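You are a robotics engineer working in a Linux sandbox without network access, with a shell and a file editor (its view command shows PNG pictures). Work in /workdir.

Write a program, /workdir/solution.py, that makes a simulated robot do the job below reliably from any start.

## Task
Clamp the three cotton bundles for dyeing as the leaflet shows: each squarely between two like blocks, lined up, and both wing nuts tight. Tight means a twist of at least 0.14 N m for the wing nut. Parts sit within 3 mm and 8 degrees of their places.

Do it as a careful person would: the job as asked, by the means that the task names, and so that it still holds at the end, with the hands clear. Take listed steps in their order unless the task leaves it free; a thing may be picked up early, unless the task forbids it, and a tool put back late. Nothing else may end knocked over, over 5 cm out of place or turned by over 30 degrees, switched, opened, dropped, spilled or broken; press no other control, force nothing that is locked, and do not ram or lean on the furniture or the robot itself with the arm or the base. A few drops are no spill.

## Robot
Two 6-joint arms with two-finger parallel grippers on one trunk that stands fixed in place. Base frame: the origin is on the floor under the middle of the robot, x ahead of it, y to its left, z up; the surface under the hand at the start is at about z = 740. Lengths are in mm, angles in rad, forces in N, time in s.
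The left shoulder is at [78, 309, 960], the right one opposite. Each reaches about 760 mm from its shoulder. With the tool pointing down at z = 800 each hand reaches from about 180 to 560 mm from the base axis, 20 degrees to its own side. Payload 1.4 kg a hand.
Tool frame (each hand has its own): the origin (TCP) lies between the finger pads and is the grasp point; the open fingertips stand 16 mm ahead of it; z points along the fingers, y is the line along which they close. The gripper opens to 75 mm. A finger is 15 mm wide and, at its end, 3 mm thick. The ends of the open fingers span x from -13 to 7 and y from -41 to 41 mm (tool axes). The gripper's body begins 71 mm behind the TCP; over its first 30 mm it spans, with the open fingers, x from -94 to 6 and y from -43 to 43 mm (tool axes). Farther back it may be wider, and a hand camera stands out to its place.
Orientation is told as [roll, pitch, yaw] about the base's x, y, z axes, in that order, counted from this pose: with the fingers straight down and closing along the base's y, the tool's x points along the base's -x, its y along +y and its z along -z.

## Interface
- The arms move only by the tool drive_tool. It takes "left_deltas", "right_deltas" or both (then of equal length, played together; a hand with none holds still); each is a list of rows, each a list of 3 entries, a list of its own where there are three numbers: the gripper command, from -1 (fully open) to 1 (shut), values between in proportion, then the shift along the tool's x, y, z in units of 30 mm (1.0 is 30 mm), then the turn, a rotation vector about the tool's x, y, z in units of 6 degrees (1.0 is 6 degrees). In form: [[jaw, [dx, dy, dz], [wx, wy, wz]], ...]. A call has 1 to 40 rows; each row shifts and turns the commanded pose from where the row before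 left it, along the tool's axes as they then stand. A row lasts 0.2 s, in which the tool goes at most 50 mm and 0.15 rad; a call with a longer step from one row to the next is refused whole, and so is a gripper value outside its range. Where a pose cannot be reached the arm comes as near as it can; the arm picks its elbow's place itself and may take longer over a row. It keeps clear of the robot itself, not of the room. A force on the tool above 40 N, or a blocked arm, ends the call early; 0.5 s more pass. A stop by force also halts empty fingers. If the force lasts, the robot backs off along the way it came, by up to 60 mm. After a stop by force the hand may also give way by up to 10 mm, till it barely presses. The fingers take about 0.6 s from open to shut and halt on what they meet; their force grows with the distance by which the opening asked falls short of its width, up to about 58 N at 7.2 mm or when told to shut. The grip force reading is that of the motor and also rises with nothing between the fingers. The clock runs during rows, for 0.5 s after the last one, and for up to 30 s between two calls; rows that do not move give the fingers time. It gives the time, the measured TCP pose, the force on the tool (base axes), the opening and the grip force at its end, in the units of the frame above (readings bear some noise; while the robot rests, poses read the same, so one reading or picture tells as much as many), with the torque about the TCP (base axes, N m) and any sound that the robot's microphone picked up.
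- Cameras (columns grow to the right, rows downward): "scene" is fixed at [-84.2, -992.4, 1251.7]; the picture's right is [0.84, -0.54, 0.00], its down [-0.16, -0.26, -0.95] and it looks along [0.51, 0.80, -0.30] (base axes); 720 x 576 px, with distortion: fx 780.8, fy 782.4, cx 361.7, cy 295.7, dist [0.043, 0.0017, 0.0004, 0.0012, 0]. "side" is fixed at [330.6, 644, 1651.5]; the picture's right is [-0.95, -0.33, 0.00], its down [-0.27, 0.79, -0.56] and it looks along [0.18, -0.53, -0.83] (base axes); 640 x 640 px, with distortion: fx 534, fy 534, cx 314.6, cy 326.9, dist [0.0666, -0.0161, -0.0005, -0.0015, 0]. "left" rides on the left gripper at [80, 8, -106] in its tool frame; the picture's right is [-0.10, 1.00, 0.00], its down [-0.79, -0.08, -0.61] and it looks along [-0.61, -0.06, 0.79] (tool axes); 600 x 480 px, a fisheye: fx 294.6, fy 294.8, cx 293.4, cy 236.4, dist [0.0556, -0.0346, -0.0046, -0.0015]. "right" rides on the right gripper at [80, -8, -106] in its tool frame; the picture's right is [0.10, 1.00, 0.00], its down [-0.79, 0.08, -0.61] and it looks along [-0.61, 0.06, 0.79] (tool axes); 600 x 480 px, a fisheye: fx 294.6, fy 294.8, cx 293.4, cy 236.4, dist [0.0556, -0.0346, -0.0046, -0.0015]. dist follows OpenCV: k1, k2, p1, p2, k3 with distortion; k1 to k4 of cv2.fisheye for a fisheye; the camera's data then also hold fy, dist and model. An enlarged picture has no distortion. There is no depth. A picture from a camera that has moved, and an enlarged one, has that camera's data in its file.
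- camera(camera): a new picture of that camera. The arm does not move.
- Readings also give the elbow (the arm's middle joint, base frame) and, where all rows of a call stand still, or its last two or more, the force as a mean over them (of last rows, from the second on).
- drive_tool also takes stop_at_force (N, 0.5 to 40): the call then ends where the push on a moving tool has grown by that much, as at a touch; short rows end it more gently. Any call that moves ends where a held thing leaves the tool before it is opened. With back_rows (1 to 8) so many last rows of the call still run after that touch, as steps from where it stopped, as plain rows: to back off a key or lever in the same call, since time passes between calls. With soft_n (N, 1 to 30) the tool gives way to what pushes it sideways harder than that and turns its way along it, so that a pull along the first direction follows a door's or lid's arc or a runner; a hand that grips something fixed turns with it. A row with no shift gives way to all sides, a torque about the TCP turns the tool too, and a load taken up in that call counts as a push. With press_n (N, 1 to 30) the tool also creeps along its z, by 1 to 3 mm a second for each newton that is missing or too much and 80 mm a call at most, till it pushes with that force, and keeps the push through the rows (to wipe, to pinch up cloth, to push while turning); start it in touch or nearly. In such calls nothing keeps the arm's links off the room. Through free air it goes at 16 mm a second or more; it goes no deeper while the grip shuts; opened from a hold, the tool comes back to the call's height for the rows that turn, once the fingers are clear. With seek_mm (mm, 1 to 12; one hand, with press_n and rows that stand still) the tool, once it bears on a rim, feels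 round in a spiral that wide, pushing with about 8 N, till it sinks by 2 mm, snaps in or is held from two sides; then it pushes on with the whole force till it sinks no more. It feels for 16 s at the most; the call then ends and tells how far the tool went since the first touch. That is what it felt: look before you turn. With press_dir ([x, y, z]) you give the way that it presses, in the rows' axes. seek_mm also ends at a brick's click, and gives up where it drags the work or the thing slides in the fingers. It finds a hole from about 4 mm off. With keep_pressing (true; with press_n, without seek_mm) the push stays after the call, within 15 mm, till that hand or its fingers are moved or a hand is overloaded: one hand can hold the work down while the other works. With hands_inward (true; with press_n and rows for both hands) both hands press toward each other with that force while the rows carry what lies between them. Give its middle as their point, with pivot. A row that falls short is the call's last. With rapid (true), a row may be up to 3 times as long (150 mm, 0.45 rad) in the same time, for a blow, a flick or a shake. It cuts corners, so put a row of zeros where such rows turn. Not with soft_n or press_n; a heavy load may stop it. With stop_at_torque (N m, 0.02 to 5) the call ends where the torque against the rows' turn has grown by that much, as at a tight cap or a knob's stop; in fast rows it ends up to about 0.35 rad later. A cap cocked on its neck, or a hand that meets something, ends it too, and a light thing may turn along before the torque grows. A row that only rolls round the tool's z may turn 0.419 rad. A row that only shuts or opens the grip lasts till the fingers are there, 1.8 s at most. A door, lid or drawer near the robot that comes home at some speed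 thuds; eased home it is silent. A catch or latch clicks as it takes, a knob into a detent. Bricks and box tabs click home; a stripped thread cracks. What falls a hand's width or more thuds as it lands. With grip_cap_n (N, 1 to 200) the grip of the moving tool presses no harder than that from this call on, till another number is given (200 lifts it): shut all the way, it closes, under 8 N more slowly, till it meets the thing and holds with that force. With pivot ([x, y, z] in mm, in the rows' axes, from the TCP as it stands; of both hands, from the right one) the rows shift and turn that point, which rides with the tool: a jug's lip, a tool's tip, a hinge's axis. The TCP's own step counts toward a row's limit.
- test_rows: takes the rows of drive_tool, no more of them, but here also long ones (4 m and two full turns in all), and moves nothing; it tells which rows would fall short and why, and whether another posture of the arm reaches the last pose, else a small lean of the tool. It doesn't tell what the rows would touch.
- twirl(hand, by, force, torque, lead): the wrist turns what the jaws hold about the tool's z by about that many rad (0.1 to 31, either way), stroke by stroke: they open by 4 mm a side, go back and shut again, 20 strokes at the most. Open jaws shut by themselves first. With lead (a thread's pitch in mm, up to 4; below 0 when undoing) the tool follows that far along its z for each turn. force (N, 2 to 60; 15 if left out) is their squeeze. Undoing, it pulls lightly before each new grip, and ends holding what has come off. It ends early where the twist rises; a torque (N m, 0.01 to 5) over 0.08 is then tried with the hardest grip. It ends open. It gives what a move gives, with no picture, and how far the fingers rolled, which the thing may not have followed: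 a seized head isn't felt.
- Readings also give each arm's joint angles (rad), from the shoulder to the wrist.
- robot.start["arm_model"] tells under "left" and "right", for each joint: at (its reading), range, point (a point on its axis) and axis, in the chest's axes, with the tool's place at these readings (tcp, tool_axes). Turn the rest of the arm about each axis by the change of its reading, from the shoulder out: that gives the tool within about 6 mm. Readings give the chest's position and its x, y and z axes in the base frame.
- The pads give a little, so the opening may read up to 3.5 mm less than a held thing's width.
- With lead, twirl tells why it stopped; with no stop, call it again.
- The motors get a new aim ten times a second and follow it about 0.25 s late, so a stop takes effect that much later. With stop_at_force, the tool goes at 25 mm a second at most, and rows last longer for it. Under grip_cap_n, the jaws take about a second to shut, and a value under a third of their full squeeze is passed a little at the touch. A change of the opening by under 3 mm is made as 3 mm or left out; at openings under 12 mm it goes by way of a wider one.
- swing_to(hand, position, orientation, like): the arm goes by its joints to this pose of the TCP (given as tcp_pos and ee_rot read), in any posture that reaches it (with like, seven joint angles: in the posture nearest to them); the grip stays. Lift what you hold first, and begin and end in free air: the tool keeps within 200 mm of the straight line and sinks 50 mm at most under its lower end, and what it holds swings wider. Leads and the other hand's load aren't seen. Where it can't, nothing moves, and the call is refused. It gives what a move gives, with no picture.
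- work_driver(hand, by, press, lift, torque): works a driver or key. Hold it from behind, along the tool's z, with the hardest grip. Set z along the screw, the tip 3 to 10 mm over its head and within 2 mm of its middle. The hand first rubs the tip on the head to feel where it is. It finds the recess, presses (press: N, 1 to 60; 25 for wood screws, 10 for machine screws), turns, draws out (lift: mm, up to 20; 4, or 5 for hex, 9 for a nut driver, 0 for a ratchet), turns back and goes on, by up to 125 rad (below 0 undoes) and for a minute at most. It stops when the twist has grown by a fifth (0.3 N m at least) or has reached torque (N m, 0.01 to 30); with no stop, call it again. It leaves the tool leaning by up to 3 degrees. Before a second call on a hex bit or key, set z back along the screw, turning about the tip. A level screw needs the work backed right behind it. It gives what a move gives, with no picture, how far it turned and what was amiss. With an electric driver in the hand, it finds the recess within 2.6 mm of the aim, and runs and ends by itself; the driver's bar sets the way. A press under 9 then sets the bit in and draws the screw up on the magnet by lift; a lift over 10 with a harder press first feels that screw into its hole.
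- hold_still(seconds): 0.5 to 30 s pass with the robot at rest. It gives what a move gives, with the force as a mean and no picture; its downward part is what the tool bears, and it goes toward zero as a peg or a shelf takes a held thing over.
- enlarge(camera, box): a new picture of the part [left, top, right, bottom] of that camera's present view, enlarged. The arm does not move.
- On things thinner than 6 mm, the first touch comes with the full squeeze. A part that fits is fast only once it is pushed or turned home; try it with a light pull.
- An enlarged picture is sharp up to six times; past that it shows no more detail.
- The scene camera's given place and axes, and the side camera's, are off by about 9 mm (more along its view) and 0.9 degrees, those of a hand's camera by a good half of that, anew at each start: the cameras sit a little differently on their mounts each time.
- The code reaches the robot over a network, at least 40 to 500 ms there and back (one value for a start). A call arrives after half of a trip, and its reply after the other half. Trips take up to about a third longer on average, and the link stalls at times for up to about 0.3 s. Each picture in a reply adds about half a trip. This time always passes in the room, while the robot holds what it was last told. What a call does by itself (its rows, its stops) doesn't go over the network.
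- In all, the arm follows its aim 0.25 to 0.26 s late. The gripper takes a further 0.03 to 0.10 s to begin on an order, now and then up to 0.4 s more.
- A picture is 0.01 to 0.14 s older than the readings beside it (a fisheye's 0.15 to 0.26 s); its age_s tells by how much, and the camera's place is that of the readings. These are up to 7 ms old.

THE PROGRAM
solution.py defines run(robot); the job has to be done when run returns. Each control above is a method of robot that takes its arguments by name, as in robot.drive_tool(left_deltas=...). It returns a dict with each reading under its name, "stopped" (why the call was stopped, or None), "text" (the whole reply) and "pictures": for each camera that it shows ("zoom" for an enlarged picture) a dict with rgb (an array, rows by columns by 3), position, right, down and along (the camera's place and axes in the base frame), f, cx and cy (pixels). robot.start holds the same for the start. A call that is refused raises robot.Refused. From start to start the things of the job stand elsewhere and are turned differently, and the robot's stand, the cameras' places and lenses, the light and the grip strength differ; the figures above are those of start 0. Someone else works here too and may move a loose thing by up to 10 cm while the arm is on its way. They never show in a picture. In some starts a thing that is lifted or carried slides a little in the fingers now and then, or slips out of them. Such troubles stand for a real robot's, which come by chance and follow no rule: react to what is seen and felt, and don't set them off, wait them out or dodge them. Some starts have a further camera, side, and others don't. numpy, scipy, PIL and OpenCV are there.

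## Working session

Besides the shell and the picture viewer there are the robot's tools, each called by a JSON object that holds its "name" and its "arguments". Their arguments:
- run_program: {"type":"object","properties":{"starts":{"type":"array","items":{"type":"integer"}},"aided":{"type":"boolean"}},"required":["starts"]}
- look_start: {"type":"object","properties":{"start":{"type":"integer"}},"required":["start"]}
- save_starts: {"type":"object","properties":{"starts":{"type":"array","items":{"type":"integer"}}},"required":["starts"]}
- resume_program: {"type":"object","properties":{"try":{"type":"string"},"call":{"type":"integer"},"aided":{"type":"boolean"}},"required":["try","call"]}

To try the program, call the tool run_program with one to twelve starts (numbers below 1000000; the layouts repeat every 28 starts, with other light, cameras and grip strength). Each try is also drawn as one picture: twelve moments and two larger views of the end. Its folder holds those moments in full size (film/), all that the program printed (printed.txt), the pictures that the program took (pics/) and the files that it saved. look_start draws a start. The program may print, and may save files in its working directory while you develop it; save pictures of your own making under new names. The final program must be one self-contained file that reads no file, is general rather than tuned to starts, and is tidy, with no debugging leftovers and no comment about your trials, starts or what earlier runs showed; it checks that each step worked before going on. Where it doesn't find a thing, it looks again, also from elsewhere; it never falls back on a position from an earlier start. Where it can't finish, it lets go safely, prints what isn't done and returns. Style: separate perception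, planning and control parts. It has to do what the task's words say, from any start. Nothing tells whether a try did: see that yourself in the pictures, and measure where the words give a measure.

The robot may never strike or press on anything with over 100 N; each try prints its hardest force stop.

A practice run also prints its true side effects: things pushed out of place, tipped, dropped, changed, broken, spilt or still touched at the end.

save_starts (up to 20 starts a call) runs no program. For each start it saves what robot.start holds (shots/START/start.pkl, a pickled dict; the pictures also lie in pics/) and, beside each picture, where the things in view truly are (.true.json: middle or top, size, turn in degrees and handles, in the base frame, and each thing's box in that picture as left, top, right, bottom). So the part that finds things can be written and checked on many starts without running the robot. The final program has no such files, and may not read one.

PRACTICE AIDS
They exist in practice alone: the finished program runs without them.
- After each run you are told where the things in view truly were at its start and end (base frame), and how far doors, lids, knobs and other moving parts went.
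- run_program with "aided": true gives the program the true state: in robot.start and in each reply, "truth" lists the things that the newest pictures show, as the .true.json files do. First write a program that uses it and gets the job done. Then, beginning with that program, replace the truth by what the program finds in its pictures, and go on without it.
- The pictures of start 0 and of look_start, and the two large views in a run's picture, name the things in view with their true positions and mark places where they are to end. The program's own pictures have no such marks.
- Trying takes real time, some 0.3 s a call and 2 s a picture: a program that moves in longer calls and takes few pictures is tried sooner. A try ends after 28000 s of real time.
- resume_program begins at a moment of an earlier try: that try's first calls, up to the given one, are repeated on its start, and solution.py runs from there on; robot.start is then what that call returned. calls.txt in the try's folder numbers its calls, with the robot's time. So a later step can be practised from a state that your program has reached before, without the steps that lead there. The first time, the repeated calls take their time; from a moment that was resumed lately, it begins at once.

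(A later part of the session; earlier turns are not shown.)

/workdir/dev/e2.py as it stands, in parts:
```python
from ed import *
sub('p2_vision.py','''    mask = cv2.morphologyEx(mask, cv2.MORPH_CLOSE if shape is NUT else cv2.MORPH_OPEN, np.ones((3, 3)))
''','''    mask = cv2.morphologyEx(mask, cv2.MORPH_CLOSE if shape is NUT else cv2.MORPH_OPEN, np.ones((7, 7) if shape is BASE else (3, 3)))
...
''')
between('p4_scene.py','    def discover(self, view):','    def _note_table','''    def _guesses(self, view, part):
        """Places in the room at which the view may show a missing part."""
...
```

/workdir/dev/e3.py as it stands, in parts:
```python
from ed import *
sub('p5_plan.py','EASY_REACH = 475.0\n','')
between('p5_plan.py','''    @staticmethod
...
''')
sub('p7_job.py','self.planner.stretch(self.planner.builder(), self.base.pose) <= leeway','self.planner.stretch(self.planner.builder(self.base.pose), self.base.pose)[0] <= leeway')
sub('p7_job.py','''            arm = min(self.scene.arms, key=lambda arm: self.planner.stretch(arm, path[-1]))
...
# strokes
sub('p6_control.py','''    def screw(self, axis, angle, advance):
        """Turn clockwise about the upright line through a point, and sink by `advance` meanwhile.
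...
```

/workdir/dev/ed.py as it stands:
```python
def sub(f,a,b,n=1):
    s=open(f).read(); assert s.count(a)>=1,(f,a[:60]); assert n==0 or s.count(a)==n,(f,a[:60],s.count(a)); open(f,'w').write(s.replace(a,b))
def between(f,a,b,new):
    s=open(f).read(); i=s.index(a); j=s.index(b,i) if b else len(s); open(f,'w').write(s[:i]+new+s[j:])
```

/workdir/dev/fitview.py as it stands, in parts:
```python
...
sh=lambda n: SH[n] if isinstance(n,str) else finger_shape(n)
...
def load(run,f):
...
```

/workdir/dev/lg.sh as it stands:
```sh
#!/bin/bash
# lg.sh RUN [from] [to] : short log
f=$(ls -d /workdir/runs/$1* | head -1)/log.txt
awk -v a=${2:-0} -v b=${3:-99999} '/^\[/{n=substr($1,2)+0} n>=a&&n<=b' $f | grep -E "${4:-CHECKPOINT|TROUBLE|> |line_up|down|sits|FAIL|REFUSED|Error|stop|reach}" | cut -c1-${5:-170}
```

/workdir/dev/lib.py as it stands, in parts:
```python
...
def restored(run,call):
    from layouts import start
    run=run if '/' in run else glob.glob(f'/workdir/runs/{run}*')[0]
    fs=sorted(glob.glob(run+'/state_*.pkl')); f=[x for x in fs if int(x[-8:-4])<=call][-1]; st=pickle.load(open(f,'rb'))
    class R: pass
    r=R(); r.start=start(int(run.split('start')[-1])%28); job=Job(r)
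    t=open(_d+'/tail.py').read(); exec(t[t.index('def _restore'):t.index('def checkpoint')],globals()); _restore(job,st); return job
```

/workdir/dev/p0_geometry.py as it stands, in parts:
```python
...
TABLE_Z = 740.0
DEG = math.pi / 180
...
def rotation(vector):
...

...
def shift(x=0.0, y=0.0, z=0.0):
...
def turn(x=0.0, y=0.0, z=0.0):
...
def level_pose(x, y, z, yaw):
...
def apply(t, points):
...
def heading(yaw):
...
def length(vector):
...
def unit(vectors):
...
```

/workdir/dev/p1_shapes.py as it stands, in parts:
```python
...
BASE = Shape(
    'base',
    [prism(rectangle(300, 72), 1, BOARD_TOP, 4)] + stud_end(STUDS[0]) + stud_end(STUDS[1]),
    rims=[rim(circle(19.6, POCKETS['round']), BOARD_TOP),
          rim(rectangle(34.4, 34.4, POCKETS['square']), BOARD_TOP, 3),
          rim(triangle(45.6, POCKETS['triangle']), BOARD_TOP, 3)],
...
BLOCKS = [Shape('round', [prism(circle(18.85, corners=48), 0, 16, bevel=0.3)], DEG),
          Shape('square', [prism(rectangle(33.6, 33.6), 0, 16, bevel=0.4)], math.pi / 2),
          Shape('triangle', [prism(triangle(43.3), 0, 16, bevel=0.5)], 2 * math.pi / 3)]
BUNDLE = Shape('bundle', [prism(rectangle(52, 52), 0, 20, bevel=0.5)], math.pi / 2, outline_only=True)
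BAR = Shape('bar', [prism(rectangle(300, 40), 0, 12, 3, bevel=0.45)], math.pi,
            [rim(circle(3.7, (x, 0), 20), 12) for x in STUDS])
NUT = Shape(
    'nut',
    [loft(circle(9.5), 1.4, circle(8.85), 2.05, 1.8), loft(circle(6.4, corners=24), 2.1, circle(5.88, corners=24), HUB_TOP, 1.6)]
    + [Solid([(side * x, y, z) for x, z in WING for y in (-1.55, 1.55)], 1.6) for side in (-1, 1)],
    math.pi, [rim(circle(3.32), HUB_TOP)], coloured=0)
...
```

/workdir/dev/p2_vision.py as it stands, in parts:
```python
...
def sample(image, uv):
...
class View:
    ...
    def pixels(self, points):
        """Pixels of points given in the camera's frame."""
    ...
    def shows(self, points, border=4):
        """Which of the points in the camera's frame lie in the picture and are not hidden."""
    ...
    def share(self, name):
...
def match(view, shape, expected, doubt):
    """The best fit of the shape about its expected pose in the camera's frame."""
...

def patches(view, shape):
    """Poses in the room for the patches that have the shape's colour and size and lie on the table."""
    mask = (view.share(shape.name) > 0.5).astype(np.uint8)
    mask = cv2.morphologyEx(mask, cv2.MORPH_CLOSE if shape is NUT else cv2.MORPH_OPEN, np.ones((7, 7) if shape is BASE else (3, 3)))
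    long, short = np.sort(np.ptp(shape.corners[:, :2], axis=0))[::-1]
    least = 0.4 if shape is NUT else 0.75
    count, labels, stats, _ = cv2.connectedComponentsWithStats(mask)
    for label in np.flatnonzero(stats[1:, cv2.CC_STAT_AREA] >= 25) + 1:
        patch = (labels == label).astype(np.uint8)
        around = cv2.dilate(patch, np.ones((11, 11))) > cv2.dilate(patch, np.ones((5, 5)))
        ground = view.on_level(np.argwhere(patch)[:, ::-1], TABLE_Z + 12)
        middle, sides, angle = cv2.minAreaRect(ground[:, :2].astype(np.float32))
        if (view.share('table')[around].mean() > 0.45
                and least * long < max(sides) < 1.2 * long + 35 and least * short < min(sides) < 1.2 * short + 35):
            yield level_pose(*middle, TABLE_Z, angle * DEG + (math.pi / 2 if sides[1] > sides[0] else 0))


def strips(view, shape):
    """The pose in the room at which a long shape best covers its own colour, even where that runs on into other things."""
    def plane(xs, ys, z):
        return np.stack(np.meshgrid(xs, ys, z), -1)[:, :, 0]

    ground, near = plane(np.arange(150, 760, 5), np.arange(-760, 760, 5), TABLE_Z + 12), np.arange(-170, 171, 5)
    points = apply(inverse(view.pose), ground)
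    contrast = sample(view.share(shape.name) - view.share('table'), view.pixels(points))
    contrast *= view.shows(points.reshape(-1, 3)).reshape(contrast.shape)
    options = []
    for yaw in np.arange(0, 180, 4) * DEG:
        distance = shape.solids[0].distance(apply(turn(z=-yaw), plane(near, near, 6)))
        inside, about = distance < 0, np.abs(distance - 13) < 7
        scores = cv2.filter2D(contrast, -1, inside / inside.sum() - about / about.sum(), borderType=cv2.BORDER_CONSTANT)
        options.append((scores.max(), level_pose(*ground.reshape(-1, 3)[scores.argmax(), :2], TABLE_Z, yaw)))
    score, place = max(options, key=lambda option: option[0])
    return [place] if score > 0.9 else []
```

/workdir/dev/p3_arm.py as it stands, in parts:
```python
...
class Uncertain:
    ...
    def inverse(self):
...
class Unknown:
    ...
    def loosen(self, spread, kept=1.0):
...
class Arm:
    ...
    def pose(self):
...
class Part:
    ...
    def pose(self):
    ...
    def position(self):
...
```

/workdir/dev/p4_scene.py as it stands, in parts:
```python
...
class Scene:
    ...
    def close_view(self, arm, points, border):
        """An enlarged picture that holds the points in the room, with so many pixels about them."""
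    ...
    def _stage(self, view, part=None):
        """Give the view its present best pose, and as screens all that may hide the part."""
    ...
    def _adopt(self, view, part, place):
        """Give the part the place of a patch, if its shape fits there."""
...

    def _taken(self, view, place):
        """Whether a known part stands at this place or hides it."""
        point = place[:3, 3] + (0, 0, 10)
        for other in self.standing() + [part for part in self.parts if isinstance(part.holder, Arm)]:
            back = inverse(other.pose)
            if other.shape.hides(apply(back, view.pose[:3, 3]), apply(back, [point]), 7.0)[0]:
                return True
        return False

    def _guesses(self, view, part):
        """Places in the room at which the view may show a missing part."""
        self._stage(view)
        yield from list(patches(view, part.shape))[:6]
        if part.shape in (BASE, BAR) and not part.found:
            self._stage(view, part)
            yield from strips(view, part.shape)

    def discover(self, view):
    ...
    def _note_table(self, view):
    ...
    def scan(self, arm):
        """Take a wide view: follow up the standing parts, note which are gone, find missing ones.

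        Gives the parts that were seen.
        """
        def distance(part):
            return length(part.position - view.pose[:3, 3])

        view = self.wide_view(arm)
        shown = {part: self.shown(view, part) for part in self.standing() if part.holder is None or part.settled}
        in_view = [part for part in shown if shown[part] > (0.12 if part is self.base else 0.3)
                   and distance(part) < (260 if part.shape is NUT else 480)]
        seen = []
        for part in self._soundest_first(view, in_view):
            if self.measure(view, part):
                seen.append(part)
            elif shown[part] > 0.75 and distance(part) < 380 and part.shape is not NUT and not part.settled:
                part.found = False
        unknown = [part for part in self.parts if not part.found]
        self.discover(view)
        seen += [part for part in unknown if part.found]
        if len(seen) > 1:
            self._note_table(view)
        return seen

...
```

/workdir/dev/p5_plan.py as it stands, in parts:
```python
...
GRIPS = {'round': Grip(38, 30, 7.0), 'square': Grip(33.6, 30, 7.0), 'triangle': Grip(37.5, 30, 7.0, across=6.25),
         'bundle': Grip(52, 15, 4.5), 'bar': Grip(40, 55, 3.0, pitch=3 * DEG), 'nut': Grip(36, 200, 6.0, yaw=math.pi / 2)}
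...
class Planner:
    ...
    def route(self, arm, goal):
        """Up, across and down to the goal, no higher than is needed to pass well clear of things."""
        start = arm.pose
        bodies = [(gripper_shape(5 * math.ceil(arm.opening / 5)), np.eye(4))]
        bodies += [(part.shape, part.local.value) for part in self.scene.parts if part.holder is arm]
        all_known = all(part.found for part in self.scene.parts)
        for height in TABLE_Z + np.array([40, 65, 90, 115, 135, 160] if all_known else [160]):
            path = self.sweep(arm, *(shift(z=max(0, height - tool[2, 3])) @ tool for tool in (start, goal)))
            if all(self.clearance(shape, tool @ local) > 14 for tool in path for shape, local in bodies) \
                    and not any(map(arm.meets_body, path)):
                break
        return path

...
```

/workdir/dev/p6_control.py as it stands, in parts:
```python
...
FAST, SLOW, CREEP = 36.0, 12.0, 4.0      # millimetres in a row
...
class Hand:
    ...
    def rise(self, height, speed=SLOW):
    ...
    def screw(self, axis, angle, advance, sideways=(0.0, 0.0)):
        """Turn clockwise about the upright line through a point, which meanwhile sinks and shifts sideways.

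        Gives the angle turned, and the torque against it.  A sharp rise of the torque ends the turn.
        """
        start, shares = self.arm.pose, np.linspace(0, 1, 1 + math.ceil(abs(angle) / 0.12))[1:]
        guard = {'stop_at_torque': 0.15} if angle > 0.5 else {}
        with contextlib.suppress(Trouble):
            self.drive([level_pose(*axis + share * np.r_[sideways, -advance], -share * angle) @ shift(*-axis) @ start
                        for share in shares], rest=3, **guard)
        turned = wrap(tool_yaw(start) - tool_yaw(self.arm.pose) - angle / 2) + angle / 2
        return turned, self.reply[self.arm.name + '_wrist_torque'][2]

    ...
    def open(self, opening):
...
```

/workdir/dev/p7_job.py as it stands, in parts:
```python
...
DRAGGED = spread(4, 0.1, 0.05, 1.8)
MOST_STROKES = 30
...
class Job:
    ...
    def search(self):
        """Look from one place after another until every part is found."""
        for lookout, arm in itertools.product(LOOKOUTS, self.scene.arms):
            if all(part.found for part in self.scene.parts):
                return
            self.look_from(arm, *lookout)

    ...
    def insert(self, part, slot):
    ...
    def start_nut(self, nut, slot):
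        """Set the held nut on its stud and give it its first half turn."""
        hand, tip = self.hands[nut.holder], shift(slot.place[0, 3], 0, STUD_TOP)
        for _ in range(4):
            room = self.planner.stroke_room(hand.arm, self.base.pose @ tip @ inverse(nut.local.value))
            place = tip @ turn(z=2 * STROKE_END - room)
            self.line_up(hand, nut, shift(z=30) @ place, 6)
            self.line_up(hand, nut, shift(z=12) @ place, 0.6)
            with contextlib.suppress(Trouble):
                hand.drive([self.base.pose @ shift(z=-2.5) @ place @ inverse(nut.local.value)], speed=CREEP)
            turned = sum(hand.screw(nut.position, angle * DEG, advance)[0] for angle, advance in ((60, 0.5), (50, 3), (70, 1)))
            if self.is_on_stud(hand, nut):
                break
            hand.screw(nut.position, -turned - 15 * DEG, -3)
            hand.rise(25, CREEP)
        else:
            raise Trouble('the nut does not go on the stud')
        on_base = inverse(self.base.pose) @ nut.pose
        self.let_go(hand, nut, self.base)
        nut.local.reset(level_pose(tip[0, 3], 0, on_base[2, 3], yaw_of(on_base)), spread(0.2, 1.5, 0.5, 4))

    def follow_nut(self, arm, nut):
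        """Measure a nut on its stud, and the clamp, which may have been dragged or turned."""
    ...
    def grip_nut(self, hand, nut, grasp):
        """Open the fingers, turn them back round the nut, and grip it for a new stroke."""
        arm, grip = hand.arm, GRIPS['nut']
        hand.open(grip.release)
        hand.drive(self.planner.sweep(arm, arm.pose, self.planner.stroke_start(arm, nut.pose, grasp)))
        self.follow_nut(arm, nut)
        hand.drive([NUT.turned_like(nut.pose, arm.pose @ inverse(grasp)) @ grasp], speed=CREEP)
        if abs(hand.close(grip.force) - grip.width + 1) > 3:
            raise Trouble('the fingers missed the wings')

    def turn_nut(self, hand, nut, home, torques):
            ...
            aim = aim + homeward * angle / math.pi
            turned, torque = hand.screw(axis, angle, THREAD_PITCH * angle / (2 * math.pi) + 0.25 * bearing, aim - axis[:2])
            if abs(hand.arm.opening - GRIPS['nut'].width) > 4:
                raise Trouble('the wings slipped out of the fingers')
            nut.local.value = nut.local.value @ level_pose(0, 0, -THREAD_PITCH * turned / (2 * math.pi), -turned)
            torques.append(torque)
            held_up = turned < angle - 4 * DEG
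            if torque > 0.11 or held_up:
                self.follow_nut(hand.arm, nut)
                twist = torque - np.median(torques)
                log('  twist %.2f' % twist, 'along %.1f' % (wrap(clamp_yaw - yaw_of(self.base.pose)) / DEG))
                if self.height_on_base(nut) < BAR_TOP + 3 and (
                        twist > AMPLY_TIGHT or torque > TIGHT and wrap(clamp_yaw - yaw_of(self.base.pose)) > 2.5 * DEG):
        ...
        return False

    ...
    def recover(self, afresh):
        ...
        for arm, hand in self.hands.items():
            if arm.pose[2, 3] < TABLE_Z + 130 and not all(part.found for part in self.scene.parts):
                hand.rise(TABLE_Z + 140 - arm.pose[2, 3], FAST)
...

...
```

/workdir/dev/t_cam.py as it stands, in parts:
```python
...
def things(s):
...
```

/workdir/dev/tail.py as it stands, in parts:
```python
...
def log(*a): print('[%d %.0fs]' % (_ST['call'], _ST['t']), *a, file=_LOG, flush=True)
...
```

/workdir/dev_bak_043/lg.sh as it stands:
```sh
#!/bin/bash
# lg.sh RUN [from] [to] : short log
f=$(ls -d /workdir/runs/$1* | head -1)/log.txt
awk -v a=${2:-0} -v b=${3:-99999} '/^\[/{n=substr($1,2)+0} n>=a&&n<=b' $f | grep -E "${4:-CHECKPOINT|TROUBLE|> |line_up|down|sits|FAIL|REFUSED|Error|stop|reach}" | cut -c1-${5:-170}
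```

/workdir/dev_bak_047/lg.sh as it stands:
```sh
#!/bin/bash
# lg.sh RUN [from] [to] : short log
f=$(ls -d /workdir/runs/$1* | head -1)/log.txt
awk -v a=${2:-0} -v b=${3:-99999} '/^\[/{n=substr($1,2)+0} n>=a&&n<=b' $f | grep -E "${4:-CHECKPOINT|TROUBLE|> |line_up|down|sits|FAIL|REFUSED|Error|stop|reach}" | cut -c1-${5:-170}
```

```bash
cd /workdir/dev; export OMP_NUM_THREADS=1 OPENBLAS_NUM_THREADS=1; cat walk.py; ./lg.sh 047_start57 552 696 'drive|  nut \(|twist' 150 | cut -c1-140 | awk 'NR<45 || NR>115'
```

```text
"""walk.py RUN: upper block minus lower block / bar minus base, in the base's axes, averaged over groups of truths"""
from fitview import *
run=folder(sys.argv[1]); TT=pickle.load(open(run+'/truths.pkl','rb')); rows=[]
for c,T in TT:
    g=lambda n:[t for t in T if n in t['name'].split()]
    b=g('base')[0]; R=rotation((0,0,-b['yaw']*DEG)); row=[c]
    cen=lambda t:np.array(t['centre'],float)-6.25*('triangle' in t['name'])*heading((t['yaw']+90)*DEG)
    for n in('round','square','triangle'):
        ts=sorted(g(n),key=lambda t:t['centre'][2]); row+=list((R@(cen(ts[-1])-cen(ts[0])))[:2]) if len(ts)==2 else [np.nan]*2
    row+=list((R@(cen(g('bar')[0])-cen(b)))[:2]); tri=sorted(g('triangle'),key=lambda t:t['centre'][2]); row+=list((R@(cen(tri[0])-cen(b)))[:2]-(76,-4))
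    row+=[t['centre'][2] for t in g('nut')][:2]+[np.nan]*(2-len(g('nut'))); rows.append(row)
rows=np.array(rows); n=int(sys.argv[2]) if sys.argv[2:] else 6
import warnings; warnings.simplefilter('ignore')
for k in range(0,len(rows),n): print(np.nanmean(rows[k:k+n],0).round(1))
[553 1027s] drive_tool right 22  [314.4, -413.8, 939.2] F [0.48, 0.16, 0.31] T [-0.04, -0.02, 0.0] w 47.5 0.1 
[554 1031s] drive_tool left 16  [333.5, 192.6, 873.3] F [0.22, 0.2, 1.03] T [-0.04, 0.05, 0.03] w 47.6 0.1 
[555 1031s]   nut (-130.1 -0.1 81.4 yaw 49.7 tilt 0.1) base (382.0 71.3 740.1 yaw -68.2 tilt 0.4)
[556 1033s] drive_tool left 3  [333.4, 192.6, 873.2] F [-0.15, 0.27, 0.61] T [-0.02, 0.0, -0.01] w 47.6 0.1 
[557 1035s] drive_tool left 5  [334.1, 191.1, 842.4] F [0.27, -0.39, 0.22] T [0.03, 0.04, 0.01] w 47.6 0.1 
[558 1035s]   nut (-130.1 -0.2 81.3 yaw 50.2 tilt 0.1) base (383.5 72.6 740.0 yaw -68.1 tilt 0.5)
[559 1037s] drive_tool left 3  [334.4, 192.0, 841.8] F [-0.39, -0.32, 0.76] T [0.03, -0.02, 0.0] w 47.6 0.0 
[560 1039s] drive_tool left 6 {'grip_cap_n': 200} [334.4, 191.6, 841.5] F [-1.18, -0.35, 0.21] T [0.02, -0.01, -0.07] w 34.5 53.2 
[561 1047s] drive_tool left 30 {'stop_at_torque': 0.15} [336.1, 197.8, 840.5] F [0.09, -0.76, 5.95] T [0.17, 0.39, 0.04] w 34.5 52.9 
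[562 1048s] drive_tool left 4  [336.1, 197.4, 840.6] F [1.66, -0.81, 6.03] T [0.15, 0.41, 0.0] w 34.5 53.6 
[563 1050s] drive_tool left 3  [337.2, 198.0, 839.3] F [0.02, -0.28, 1.09] T [0.0, -0.01, 0.04] w 47.5 0.0 
[564 1056s] drive_tool left 29  [334.8, 191.3, 841.3] F [-1.4, 0.78, -0.21] T [-0.02, 0.02, 0.0] w 47.5 0.1 
[565 1056s]   nut (-130.2 -0.2 80.9 yaw -132.0 tilt 0.1) base (382.5 71.4 740.0 yaw -68.1 tilt 0.5)
[566 1058s] drive_tool left 3  [334.4, 191.7, 842.3] F [-1.25, 0.55, -0.05] T [0.01, -0.07, 0.02] w 47.5 0.1 
[567 1060s] drive_tool left 6 {'grip_cap_n': 200} [334.5, 190.9, 842.5] F [-1.37, 1.0, -0.1] T [-0.09, -0.18, -0.05] w 34.5 53.0 
[568 1068s] drive_tool left 30 {'stop_at_torque': 0.15} [334.7, 197.5, 841.8] F [-0.28, -0.52, 2.97] T [0.11, 0.28, 0.02] w 34.5 52.8 
[569 1069s] drive_tool left 3  [334.9, 197.8, 841.9] F [-0.27, 0.07, 0.5] T [0.0, 0.0, 0.0] w 48.5 0.0 
[570 1076s] drive_tool left 29  [335.3, 191.8, 841.2] F [-1.27, 0.64, -0.04] T [0.04, -0.02, -0.01] w 48.5 0.1 
[571 1076s]   nut (-130.2 -0.2 80.5 yaw 48.3 tilt 0.1) base (383.1 71.3 740.1 yaw -67.3 tilt 0.6)
[572 1078s] drive_tool left 3  [332.7, 191.0, 841.4] F [-1.25, 0.48, -0.01] T [-0.02, 0.0, -0.01] w 48.5 0.1 
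[573 1080s] drive_tool left 6 {'grip_cap_n': 200} [332.8, 191.1, 841.4] F [1.68, -0.45, 0.59] T [0.07, 0.19, 0.0] w 34.5 52.4 
[574 1086s] drive_tool left 30 {'stop_at_torque': 0.15} [334.7, 196.9, 840.9] F [-0.51, -0.23, 0.32] T [0.02, 0.12, 0.04] w 34.5 52.8 
[575 1088s] drive_tool left 3  [335.0, 196.6, 840.8] F [0.7, -0.5, -0.4] T [0.03, 0.02, 0.02] w 48.5 0.0 
[576 1094s] drive_tool left 29  [334.0, 190.4, 840.0] F [-0.11, 0.13, 0.04] T [-0.02, -0.03, 0.0] w 48.5 0.0 
[577 1094s]   nut (-130.2 -0.1 80.2 yaw -130.9 tilt 0.1) base (382.5 71.2 740.1 yaw -67.5 tilt 0.6)
[578 1097s] drive_tool left 3  [332.4, 190.8, 841.5] F [1.22, -0.72, -0.06] T [0.02, -0.02, -0.04] w 48.5 0.0 
[579 1099s] drive_tool left 6 {'grip_cap_n': 200} [332.4, 190.5, 841.9] F [-0.43, 0.01, 0.02] T [0.01, 0.0, -0.03] w 34.5 53.1 
[580 1106s] drive_tool left 30 {'stop_at_torque': 0.15} [335.2, 198.8, 841.1] F [0.02, -0.26, 0.35] T [0.08, 0.2, 0.04] w 34.5 53.5 
[581 1107s] drive_tool left 4  [336.1, 198.4, 841.0] F [-1.62, 0.91, -0.2] T [0.03, 0.13, 0.02] w 34.5 53.1 
[582 1108s] drive_tool left 3  [337.0, 197.2, 841.4] F [-1.47, 0.29, -0.23] T [0.0, 0.02, 0.0] w 48.5 0.1 
[583 1115s] drive_tool left 29  [333.9, 189.2, 840.6] F [-1.41, 0.95, 0.23] T [0.0, 0.0, -0.01] w 48.5 0.0 
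[584 1115s]   nut (-130.2 -0.1 79.7 yaw 46.9 tilt 0.2) base (382.2 71.5 740.1 yaw -67.6 tilt 0.7)
[585 1117s] drive_tool left 3  [333.0, 190.7, 841.6] F [-1.58, 0.15, 0.2] T [-0.03, -0.02, -0.01] w 48.5 0.1 
[586 1119s] drive_tool left 6 {'grip_cap_n': 200} [333.1, 191.1, 841.6] F [-0.27, -0.48, 0.6] T [0.01, 0.0, 0.0] w 34.5 52.4 
[587 1126s] drive_tool left 30 {'stop_at_torque': 0.15} [335.2, 197.8, 840.4] F [-0.73, 0.43, 2.83] T [0.02, 0.25, 0.01] w 34.5 52.8 
[588 1128s] drive_tool left 3  [334.3, 198.5, 839.5] F [0.51, -0.31, 0.58] T [0.0, 0.04, 0.0] w 48.5 0.1 
[589 1134s] drive_tool left 29  [333.9, 190.2, 841.4] F [0.03, 0.13, -0.14] T [-0.01, -0.04, 0.0] w 48.5 0.0 
[590 1134s]   nut (-130.2 -0.1 79.3 yaw -131.9 tilt 0.2) base (381.8 70.9 740.1 yaw -67.7 tilt 0.7)
[591 1136s] drive_tool left 3  [331.8, 190.7, 840.1] F [0.53, -0.04, -0.2] T [0.0, 0.01, -0.03] w 48.5 0.0 
[592 1138s] drive_tool left 6 {'grip_cap_n': 200} [332.5, 190.6, 840.3] F [-0.39, 0.27, 0.24] T [0.01, 0.07, 0.0] w 34.5 52.9 
[593 1146s] drive_tool left 30 {'stop_at_torque': 0.15} [335.4, 197.9, 839.4] F [-0.74, -0.01, -0.12] T [0.12, 0.18, 0.04] w 34.5 52.9 
[594 1148s] drive_tool left 3  [335.8, 197.5, 839.4] F [0.02, -0.22, -0.12] T [-0.01, 0.04, 0.01] w 47.5 0.1 
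[595 1154s] drive_tool left 29  [333.8, 190.1, 839.1] F [0.36, 0.03, -0.08] T [0.01, -0.03, -0.01] w 47.5 0.1 
[596 1154s]   nut (-130.2 -0.1 78.8 yaw 49.1 tilt 0.2) base (381.9 71.1 740.2 yaw -67.8 tilt 0.8)
[668 1306s] drive_tool left 29  [335.4, 194.1, 837.0] F [0.93, -0.1, -0.12] T [0.0, 0.01, -0.02] w 48.5 0.1 
[669 1306s]   nut (-130.2 -0.2 76.0 yaw -130.3 tilt 0.2) base (383.7 71.4 740.2 yaw -68.1 tilt 0.9)
[670 1308s] drive_tool left 3  [335.4, 191.6, 837.1] F [-1.28, 0.96, 0.13] T [-0.01, 0.0, 0.0] w 48.5 0.1 
[671 1310s] drive_tool left 6 {'grip_cap_n': 200} [335.3, 191.3, 837.2] F [-1.12, 0.65, 0.08] T [-0.03, -0.12, -0.04] w 34.5 53.1 
[672 1312s] drive_tool left 5  [334.7, 191.4, 836.7] F [0.0, -0.22, 3.32] T [-0.06, -0.19, 0.05] w 34.5 52.8 
[673 1314s] drive_tool left 5  [334.2, 191.6, 836.4] F [-0.59, 0.55, 2.12] T [-0.05, 0.01, 0.03] w 34.5 53.6 
[674 1315s] drive_tool left 5  [334.1, 192.1, 836.4] F [-1.41, 0.41, 2.33] T [-0.06, -0.1, 0.02] w 34.5 52.8 
[675 1317s] drive_tool left 5  [333.7, 192.5, 836.2] F [0.23, -0.29, 2.87] T [0.01, -0.04, 0.06] w 34.5 52.3 
[676 1318s] drive_tool left 5  [333.7, 194.0, 835.8] F [0.5, -0.14, 3.69] T [-0.01, 0.01, 0.02] w 34.5 53.1 
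[677 1320s] drive_tool left 5  [333.7, 194.3, 835.6] F [-1.03, 0.6, 3.6] T [-0.23, -0.1, 0.05] w 34.5 53.0 
[678 1322s] drive_tool left 5  [333.5, 194.4, 835.5] F [1.11, 0.59, 4.1] T [-0.16, 0.09, 0.18] w 34.5 52.8 
[679 1322s]   nut (-130.1 -0.2 76.0 yaw 145.4 tilt 0.2) base (379.9 70.8 740.3 yaw -68.9 tilt 0.8)
[679 1322s]   twist 0.14 along 0.8
[680 1324s] drive_tool left 4  [333.7, 194.6, 835.7] F [0.05, 0.47, 3.52] T [-0.14, -0.02, 0.17] w 34.5 53.3 
[681 1324s]   nut (-130.1 -0.2 76.3 yaw 142.3 tilt 0.2) base (379.9 70.9 740.4 yaw -68.8 tilt 0.8)
[681 1324s]   twist 0.13 along 0.7
[682 1327s] drive_tool left 4  [333.7, 194.8, 835.5] F [1.32, -0.74, 3.13] T [0.01, 0.05, 0.18] w 34.5 53.1 
[683 1327s]   nut (-130.1 -0.2 76.4 yaw 139.5 tilt 0.2) base (379.9 71.0 740.4 yaw -68.8 tilt 0.8)
[683 1327s]   twist 0.14 along 0.6
[684 1329s] drive_tool left 4  [333.6, 194.8, 835.5] F [0.07, 0.56, 2.17] T [-0.19, 0.03, 0.22] w 34.5 53.5 
[685 1329s]   nut (-130.1 -0.2 76.4 yaw 136.9 tilt 0.1) base (379.6 70.8 740.4 yaw -68.8 tilt 0.7)
[685 1329s]   twist 0.18 along 0.7
[686 1332s] drive_tool left 4  [334.0, 195.3, 835.0] F [-1.05, 0.28, 1.67] T [-0.14, -0.01, 0.21] w 34.5 52.6 
[687 1332s]   nut (-130.1 -0.3 76.4 yaw 134.0 tilt 0.1) base (380.3 71.1 740.3 yaw -68.8 tilt 0.8)
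[687 1332s]   twist 0.17 along 0.7
[688 1334s] drive_tool left 4  [333.9, 195.2, 834.9] F [-0.6, 0.01, 2.1] T [-0.12, -0.06, 0.26] w 34.5 53.8 
[689 1334s]   nut (-130.1 -0.3 76.5 yaw 131.0 tilt 0.1) base (380.3 70.9 740.3 yaw -68.7 tilt 0.7)
[689 1334s]   twist 0.22 along 0.6
[690 1337s] drive_tool left 4  [333.8, 195.7, 834.7] F [2.02, -0.73, 2.42] T [-0.14, 0.12, 0.2] w 34.5 53.4 
[691 1337s]   nut (-130.1 -0.3 76.5 yaw 127.7 tilt 0.1) base (380.1 71.2 740.3 yaw -68.7 tilt 0.7)
[691 1337s]   twist 0.16 along 0.6
[692 1339s] drive_tool left 4  [333.7, 195.7, 834.5] F [-0.22, -0.33, 4.5] T [-0.1, 0.0, 0.41] w 34.5 52.9 
[693 1339s]   nut (-130.1 -0.3 76.5 yaw 126.3 tilt 0.1) base (379.4 71.0 740.3 yaw -69.0 tilt 0.8)
[693 1339s]   twist 0.37 along 0.9
[694 1342s] drive_tool left 3  [329.1, 198.7, 833.4] F [0.11, -0.08, 0.86] T [-0.01, -0.01, 0.06] w 48.5 0.0 
[695 1344s] drive_tool left 6  [327.8, 199.1, 877.9] F [-0.02, -0.01, -0.93] T [0.05, -0.02, 0.02] w 48.5 0.0 
```

```bash
cd /workdir/dev; export OMP_NUM_THREADS=1 OPENBLAS_NUM_THREADS=1; cat > rock.py <<'E'
from fitview import *
import re
for run in sorted(sum([glob.glob(f'/workdir/runs/{r}*') for r in sys.argv[1:]],[])):
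    TT=pickle.load(open(run+'/truths.pkl','rb'))
    if len(TT)<6: continue
    L=open(run+'/log.txt').read().split('\n')
    def offs(T):
        g=lambda n:[t for t in T if n in t['name'].split()]
        b=g('base')[0]; R=rotation((0,0,-b['yaw']*DEG))
        cen=lambda t:np.array(t['centre'],float)-6.25*('triangle' in t['name'])*heading((t['yaw']+90)*DEG)
        return np.mean([(R@(cen(max(g(n),key=lambda t:t['centre'][2]))-cen(min(g(n),key=lambda t:t['centre'][2]))))[:2] for n in('round','square','triangle')],0),R
    out=[]
    for (c0,T0),(c1,T1) in zip(TT[-3:-1],TT[-2:]):
        Ts=[];Fs=[];G=[]
        for l in L:
            m=re.match(r'\[(\d+) .*drive_tool (\w+) (\d+) (\S+ \S+)?.*F \[(.*?)\] T \[(.*?)\]',l)
            if m and c0<int(m[1])<c1:
                if 'stop_at_torque' in l and int(m[3])>20: Ts.append(eval(m[6])); Fs.append(eval(m[5])); arm=m[2]
                if 'grip_cap' in l: G.append(eval(m[6]))
        (a,R),(b,_)=offs(T0),offs(T1)
        Tm=R@np.mean(Ts,0)
        out.append('%s Tend(%5.2f %5.2f) |T|%.2f |Tgrip|%.2f Fz %4.1f creep(%4.1f %4.1f)'%(arm[0],Tm[0],Tm[1],np.linalg.norm(np.array(Ts)[:,:2],axis=1).mean(),np.linalg.norm(np.array(G)[:,:2],axis=1).mean(),np.mean(Fs,0)[2],*(b-a)))
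    print(os.path.basename(run),' | '.join(out))
E
python rock.py 046 047
```

```text
046_start33 l Tend(-0.18 -0.09) |T|0.20 |Tgrip|0.10 Fz  0.8 creep( 0.2  0.4) | l Tend( 0.06 -0.04) |T|0.08 |Tgrip|0.06 Fz  0.2 creep(-0.5 -0.1)
046_start35 l Tend( 0.08  0.00) |T|0.12 |Tgrip|0.06 Fz  0.9 creep( 0.2  0.4) | l Tend( 0.16  0.06) |T|0.17 |Tgrip|0.10 Fz  0.9 creep(-0.3 -0.5)
046_start37 l Tend(-0.02  0.02) |T|0.13 |Tgrip|0.07 Fz  1.8 creep( 0.2 -0.3) | l Tend( 0.13  0.14) |T|0.20 |Tgrip|0.07 Fz  1.3 creep(-0.0 -0.1)
046_start41 l Tend(-0.10  0.03) |T|0.14 |Tgrip|0.04 Fz  0.8 creep( 0.2  0.2) | l Tend(-0.13  0.10) |T|0.17 |Tgrip|0.05 Fz  0.8 creep(-0.2  0.2)
046_start44 l Tend(-0.16  0.03) |T|0.16 |Tgrip|0.05 Fz  0.6 creep(-0.4 -0.2) | r Tend(-0.07  0.00) |T|0.12 |Tgrip|0.10 Fz  0.6 creep( 0.4  0.2)
046_start49 l Tend(-0.13  0.00) |T|0.14 |Tgrip|0.05 Fz  1.0 creep( 0.7  0.2) | l Tend(-0.08  0.03) |T|0.15 |Tgrip|0.10 Fz  0.4 creep(-0.1 -0.3)
046_start50 l Tend( 0.09  0.01) |T|0.12 |Tgrip|0.07 Fz  0.3 creep( 0.1 -0.3) | l Tend( 0.13  0.05) |T|0.15 |Tgrip|0.08 Fz -0.2 creep(-0.1  0.3)
046_start54 l Tend(-0.12 -0.17) |T|0.21 |Tgrip|0.11 Fz  0.4 creep(-0.4  0.5) | l Tend(-0.00  0.01) |T|0.12 |Tgrip|0.06 Fz  0.7 creep( 0.2 -0.2)
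046_start55 r Tend( 0.08  0.11) |T|0.18 |Tgrip|0.06 Fz -0.2 creep( 0.2 -0.6) | l Tend( 0.06 -0.01) |T|0.13 |Tgrip|0.08 Fz  0.1 creep( 0.6  0.3)
046_start58 r Tend( 0.11  0.03) |T|0.12 |Tgrip|0.08 Fz  0.4 creep( 0.3 -0.1) | l Tend( 0.16 -0.04) |T|0.17 |Tgrip|0.08 Fz  0.8 creep(-0.6  0.4)
046_start66 l Tend( 0.22 -0.27) |T|0.35 |Tgrip|0.08 Fz  1.9 creep(-0.1  0.5) | l Tend( 0.16 -0.06) |T|0.17 |Tgrip|0.07 Fz  0.8 creep( 0.1  0.7)
047_start39 r Tend( 0.03 -0.01) |T|0.16 |Tgrip|0.06 Fz  0.7 creep(-0.3  0.2) | l Tend( 0.04  0.05) |T|0.16 |Tgrip|0.09 Fz  0.3 creep( 0.5  0.1)
047_start56 l Tend( 0.16 -0.17) |T|0.24 |Tgrip|0.11 Fz  1.0 creep(-0.3 -0.6) | l Tend( 0.10 -0.04) |T|0.13 |Tgrip|0.05 Fz  0.4 creep(-0.2  1.2)
047_start57 l Tend( 0.17 -0.15) |T|0.23 |Tgrip|0.07 Fz  1.6 creep( 0.1  1.4) | r Tend( 0.09  0.01) |T|0.14 |Tgrip|0.06 Fz  0.4 creep(-0.9  0.3)
047_start62 l Tend( 0.08  0.01) |T|0.11 |Tgrip|0.06 Fz  0.3 creep( 0.4 -0.3) | l Tend( 0.06  0.03) |T|0.10 |Tgrip|0.10 Fz  0.1 creep(-0.1  0.4)
047_start68 l Tend( 0.08 -0.02) |T|0.10 |Tgrip|0.05 Fz  0.3 creep( 0.3  0.1) | l Tend( 0.10  0.04) |T|0.14 |Tgrip|0.07 Fz  0.4 creep( 0.0  0.1)
047_start70 l Tend(-0.04 -0.02) |T|0.09 |Tgrip|0.08 Fz  0.4 creep(-0.1  0.3) | l Tend(-0.05  0.01) |T|0.10 |Tgrip|0.05 Fz  0.5 creep(-0.3 -0.2)
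numpy/_core/fromnumeric.py:3860: RuntimeWarning: Mean of empty slice.
  return _methods._mean(a, axis=axis, dtype=dtype,
numpy/_core/_methods.py:144: RuntimeWarning: invalid value encountered in scalar divide
  ret = ret.dtype.type(ret / rcount)
Traceback (most recent call last):
  File "/workdir/dev/rock.py", line 21, in <module>
    Tm=R@np.mean(Ts,0)
       ~^~~~~~~~~~~~~~
ValueError: matmul: Input operand 1 does not have enough dimensions (has 0, gufunc core with signature (n?,k),(k,m?)->(n?,m?) requires 1)
```

```bash
cd /workdir/dev; export OMP_NUM_THREADS=1 OPENBLAS_NUM_THREADS=1; cat > /tmp/e.py <<'E'
import sys; sys.path.insert(0,'/workdir/dev')
from ed import *
s=open('p2_vision.py').read(); s=s[:s.index('def strips(')]+'''def best_cover(view, shape):
    """The pose in the room at which the shape best covers its own colour, even where that runs on into other things."""
    def plane(xs, ys, z):
        return np.stack(np.meshgrid(xs, ys, z), -1)[:, :, 0]

    ground = plane(np.arange(150, 760, 5), np.arange(-760, 760, 5), TABLE_Z + 12)
    points = apply(inverse(view.pose), ground)
    contrast = sample(view.share(shape.name) - view.share('table'), view.pixels(points))
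    contrast *= view.shows(points.reshape(-1, 3)).reshape(contrast.shape)
    steps = math.ceil(shape.radius / 5) + 4
    near, options = 5 * np.arange(-steps, steps + 1), []
    for yaw in np.arange(0, min(shape.symmetry, math.pi), 10 / shape.radius):
        distance = shape.solids[0].distance(apply(turn(z=-yaw), plane(near, near, 6)))
        inside, about = distance < 0, np.abs(distance - 13) < 7
        scores = cv2.filter2D(contrast, -1, inside / inside.sum() - about / about.sum(), borderType=cv2.BORDER_CONSTANT)
        options.append((scores.max(), level_pose(*ground.reshape(-1, 3)[scores.argmax(), :2], TABLE_Z, yaw)))
    score, place = max(options, key=lambda option: option[0])
    return [place] if score > (0.9 if shape.radius > 60 else 1.15) else []
'''; open('p2_vision.py','w').write(s)
sub('p4_scene.py','''        if part.shape in (BASE, BAR) and not part.found:
            self._stage(view, part)
            yield from strips(view, part.shape)
''','''        if missing := [other for other in self.parts if other.shape is part.shape and not other.found]:
            self._stage(view, missing[0])
            yield from best_cover(view, part.shape) if part.shape is not NUT else []
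''')
sub('p6_control.py',"if angle > 0.5 else {}","if abs(angle) > 0.5 else {}")
sub('p7_job.py','''            hand.screw(nut.position, -turned - 15 * DEG, -3)
            hand.rise(25, CREEP)
''','''            # The nut stays pressed while it is turned back, so that one which is wedged cannot swing the clamp round.
            hand.screw(nut.position, -turned, 0)
            hand.rise(25, CREEP)
            self.base.local.loosen(2 * DRAGGED)
''')
sub('p7_job.py','''        """Open the fingers, turn them back round the nut, and grip it for a new stroke."""
        arm, grip = hand.arm, GRIPS['nut']
        hand.open(grip.release)
''','''        """Open the fingers, turn them back round the nut, and grip it for a new stroke.

        Looking from both ends of the stroke tells how the hand's axis leans from the stud's.
        """
        arm, grip = hand.arm, GRIPS['nut']
        hand.open(grip.release)
        self.follow_nut(arm, nut)
''')
sub('p7_job.py','''        self.follow_nut(hand.arm, nut)
        home = nut.position[:2]
        for _ in range(MOST_STROKES):
''','''        self.follow_nut(hand.arm, nut)
        home = nut.position[:2]
        for _ in range(MOST_STROKES):
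''')
E
python /tmp/e.py; sed -n '/def _guesses/,/def _note_table/p' p4_scene.py; cat m_rest.py m_nuts.py t_strip.py
```

```text
    def _guesses(self, view, part):
        """Places in the room at which the view may show a missing part."""
        self._stage(view)
        yield from list(patches(view, part.shape))[:6]
        if missing := [other for other in self.parts if other.shape is part.shape and not other.found]:
            self._stage(view, missing[0])
            yield from best_cover(view, part.shape) if part.shape is not NUT else []

    def discover(self, view):
        """Search a wide view for the parts whose places are not known."""
        for shape in BLOCKS + [BUNDLE, BASE, BAR, NUT]:
            missing = [part for part in self.parts if part.shape is shape and not part.found]
            for place in self._guesses(view, missing[0]) if missing else []:
                self._stage(view)
                clear = view.shows(apply(inverse(view.pose), [place[:3, 3]]))[0]
                if not missing or not clear or self._taken(view, place) or length(place[:3, 3] - view.pose[:3, 3]) > 560:
                    continue
                part = min(missing, key=lambda part: length(part.position - place[:3, 3]))
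                source = self.close_view(view.arm, [place[:3, 3] + (0, 0, 10)], 50) if shape is NUT else view
                if self._adopt(source, part, place):
                    missing.remove(part)

    def _note_table(self, view):
def main(job):
    job.scene.robot.camera(camera='scene')
    _wrap(Hand, 'screw', lambda s, r, *a: verdict(job, job.scene.robot, False) if abs(a[1]) > 0.5 else None)
    _wrap(Job, 'grip_nut', lambda s, r, *a: verdict(job, job.scene.robot, False))
    _wrap(Job, 'line_up', lambda s, r, *a: verdict(job, job.scene.robot, False))
    for slot in job.slots:
        if slot.part is None:
            job.persist(job.fill, slot)
    for slot in job.slots[-2:]:
        job.persist(job.tighten, slot)
    job.stand_back()
def main(job):
    for slot in job.slots[-2:]:
        if slot.part is None: job.persist(slot.label,job.fill,slot)
    for slot in job.slots[-2:]: job.persist(slot.label,job.tighten,slot)
from fitview import *
import time
for r in sys.argv[1:]:
    run=folder(r); F=pickle.load(open(run+'/fits.pkl','rb')); out={'base':[],'bar':[]}
    calls={int(l.split()[0]):l.split()[-1] for l in open(run+'/calls.txt') if l.split()[0].isdigit()}
    for nm in out:
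      fs=[f for f in F if f['shape']==nm and f['support']>.75 and f['shown']>.55 and calls.get(f['call'])=='camera' and length(f['place'][:3,3])<520]
      for f in fs[:4]+fs[4::max(1,len(fs)//8)]:
        v=load(run,f); v.screens=v.screens[:3]; s=sh(nm); w=v.pose@f['place']
        if w[2,3]>790: continue
        t=time.time(); g=strips(v,s); t=time.time()-t
        if not g: out[nm].append('%d:-'%f['call']); continue
        c=apply(inverse(v.pose)@g[0],(0,0,12)); c0=apply(f['place'],(0,0,12)); d=length(unit(c)-unit(c0))*length(c0)
        out[nm].append('%d:%.0f/%.0f'%(f['call'],d,abs(wrap(yaw_of(g[0])-yaw_of(w),math.pi))/DEG))
      print(r,nm,*out[nm])
print(t)
```

```bash
cd /workdir/dev; export OMP_NUM_THREADS=1 OPENBLAS_NUM_THREADS=1; cat > /tmp/e.py <<'E'
import sys; sys.path.insert(0,'/workdir/dev')
from ed import *
s=open('p4_scene.py').read(); a=s.index('    def _guesses('); b=s.index('    def _note_table(')
s=s[:a]+'''    def missing(self, *shapes):
        return [part for part in self.parts if not part.found and (part.shape in shapes or not shapes)]

    def _guesses(self, view, shape):
        """Places in the room at which the view may show a missing part of this shape."""
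        if self.missing(shape):
            self._stage(view)
            yield from list(patches(view, shape))[:6]
        if self.missing(shape) and shape is not NUT:
            self._stage(view, self.missing(shape)[0])
            yield from best_cover(view, shape)

    def discover(self, view):
        """Search a wide view for the parts whose places are not known."""
        for shape in BLOCKS + [BUNDLE, BASE, BAR, NUT]:
            for place in self._guesses(view, shape):
                self._stage(view)
                point = place[:3, 3]
                clear = view.shows(apply(inverse(view.pose), [point]))[0] and not self._taken(view, point)
                if self.missing(shape) and clear and length(point - view.pose[:3, 3]) < 560:
                    part = min(self.missing(shape), key=lambda part: length(part.position - point))
                    self._adopt(self.close_view(view.arm, [point + (0, 0, 10)], 50) if shape is NUT else view, part, place)

'''+s[b:]; open('p4_scene.py','w').write(s)
sub('p4_scene.py','''    def _taken(self, view, place):
        """Whether a known part stands at this place or hides it."""
        point = place[:3, 3] + (0, 0, 10)
''','''    def _taken(self, view, point):
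        """Whether a known part stands at this point of the table or hides it."""
''')
sub('p4_scene.py','apply(back, [point]), 7.0)','apply(back, [point + (0, 0, 10)]), 7.0)')
sub('p4_scene.py','unknown = [part for part in self.parts if not part.found]','unknown = self.missing()')
sub('p5_plan.py','''        all_known = all(part.found for part in self.scene.parts)
        for height in TABLE_Z + np.array([40, 65, 90, 115, 135, 160] if all_known else [160]):''','''        for height in TABLE_Z + np.array([160] if self.scene.missing() else [40, 65, 90, 115, 135, 160]):''')
sub('p7_job.py','if all(part.found for part in self.scene.parts):\n                return','if not self.scene.missing():\n                return')
sub('p7_job.py','and not all(part.found for part in self.scene.parts):','and self.scene.missing():')
sub('p2_vision.py','''    mask = (view.share(shape.name) > 0.5).astype(np.uint8)
    mask = cv2.morphologyEx(mask, cv2.MORPH_CLOSE if shape is NUT else cv2.MORPH_OPEN, np.ones((7, 7) if shape is BASE else (3, 3)))
''','''    mask = (view.share(shape.name) > 0.5).astype(np.uint8)
    if shape is NUT:
        # Steel has no colour of its own, so the yellow rule that is printed on the table is cut out.
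        mask[cv2.dilate(view.share('square'), np.ones((7, 7))) > 0.4] = 0
        mask = cv2.morphologyEx(mask, cv2.MORPH_CLOSE, np.ones((3, 3)))
    else:
        mask = cv2.morphologyEx(mask, cv2.MORPH_OPEN, np.ones((7, 7) if shape is BASE else (3, 3)))
''')
E
python /tmp/e.py; cat > t_cover.py <<'E'
from fitview import *
import time,re
old={}; src=open('../dev_bak_047/p2_vision.py').read(); exec(src[src.index('def patches('):src.index('def strips(')].replace('def patches','def old_patches'))
cnt={}
for r in sys.argv[1:]:
  for run in sorted(glob.glob(f'/workdir/runs/{r}*')):
    F=pickle.load(open(run+'/fits.pkl','rb'))
    calls={int(l.split()[0]):l.split()[-1] for l in open(run+'/calls.txt') if l.split()[0].isdigit()}
    wide=sorted({f['call'] for f in F if calls.get(f['call'])=='camera' and f['call']<60})[:12]
    job=restored(run,[int(x[-8:-4]) for x in sorted(glob.glob(run+'/state_*'))][0])
    for c in wide:
        fs=[f for f in F if f['call']==c and f['shape']!=75]; v=load(run,fs[0]); scr=v.screens; 
        good=[f for f in fs if f['support']>.75 and f['shown']>.7 and length(f['place'][:3,3])<520]
        if not good: continue
        # camera pose: level the view on the best fit
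        f=max(good,key=lambda f:sh(f['shape']).radius); w=v.pose@f['place']; 
        v.screens=scr[:3]; ref=[np.r_[(v.pose@g['place'])[:3,3]] for g in good]
        v.pose=shift(z=TABLE_Z-np.mean([p[2] for p in ref]))@v.pose
        a=list(old_patches(v,NUT)); b=list(patches(v,NUT))
        nuts=[(n,inverse(v.pose)@v.pose@p) for n,p,m in fs[-1]['screens'] if n=='nut']
        for n,p in nuts:
            if length(p[:3,3])<520 and v.shows(p[None,:3,3])[0]:
                hit=lambda gs:any(length(unit(apply(inverse(v.pose),g[:3,3]+(0,0,10)))-unit(apply(p,(0,0,10))))*length(p[:3,3])<18 for g in gs)
                k=('nut',hit(a),hit(b)); cnt[k]=cnt.get(k,0)+1
                if hit(a)!=hit(b): print(os.path.basename(run),c,k)
        cnt['old n']=cnt.get('old n',0)+len(a); cnt['new n']=cnt.get('new n',0)+len(b)
        for s in BLOCKS+[BUNDLE]:
            mine=[g for g in good if g['shape']==s.name]
            v.screens=scr[:3]; t=time.time(); g=best_cover(v,s); cnt['t']=time.time()-t
            known=[p for n,p,m in fs[-1]['screens'] if n==s.name]+[f['place'] for f in fs if f['shape']==s.name and f['support']>.6]
            d=min([length(unit(apply(inverse(v.pose),g[0][:3,3]+(0,0,12)))-unit(apply(p,(0,0,12))))*length(p[:3,3]) for p in known],default=99) if g else None
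            k=(s.name,bool(mine),None if d is None else 'hit' if d<12 else 'near' if d<30 else 'else'); cnt[k]=cnt.get(k,0)+1
for k in sorted(cnt,key=str): print(k,cnt[k])
E
python t_cover.py 047
```

```text
047_start57 15 ('nut', False, True)
('bundle', False, 'else') 14
('bundle', False, 'hit') 5
('bundle', False, 'near') 1
('bundle', False, None) 25
('bundle', True, 'hit') 97
('nut', False, False) 4
('nut', False, True) 1
('nut', True, True) 112
('round', False, 'else') 4
('round', False, 'hit') 33
('round', False, 'near') 6
('round', False, None) 52
('round', True, 'hit') 47
('square', False, 'else') 4
('square', False, 'hit') 36
('square', False, 'near') 8
('square', False, None) 58
('square', True, 'hit') 36
('triangle', False, 'else') 6
('triangle', False, 'hit') 39
('triangle', False, 'near') 4
('triangle', False, None) 42
('triangle', True, 'hit') 51
new n 495
old n 528
t 0.23083066940307617
```

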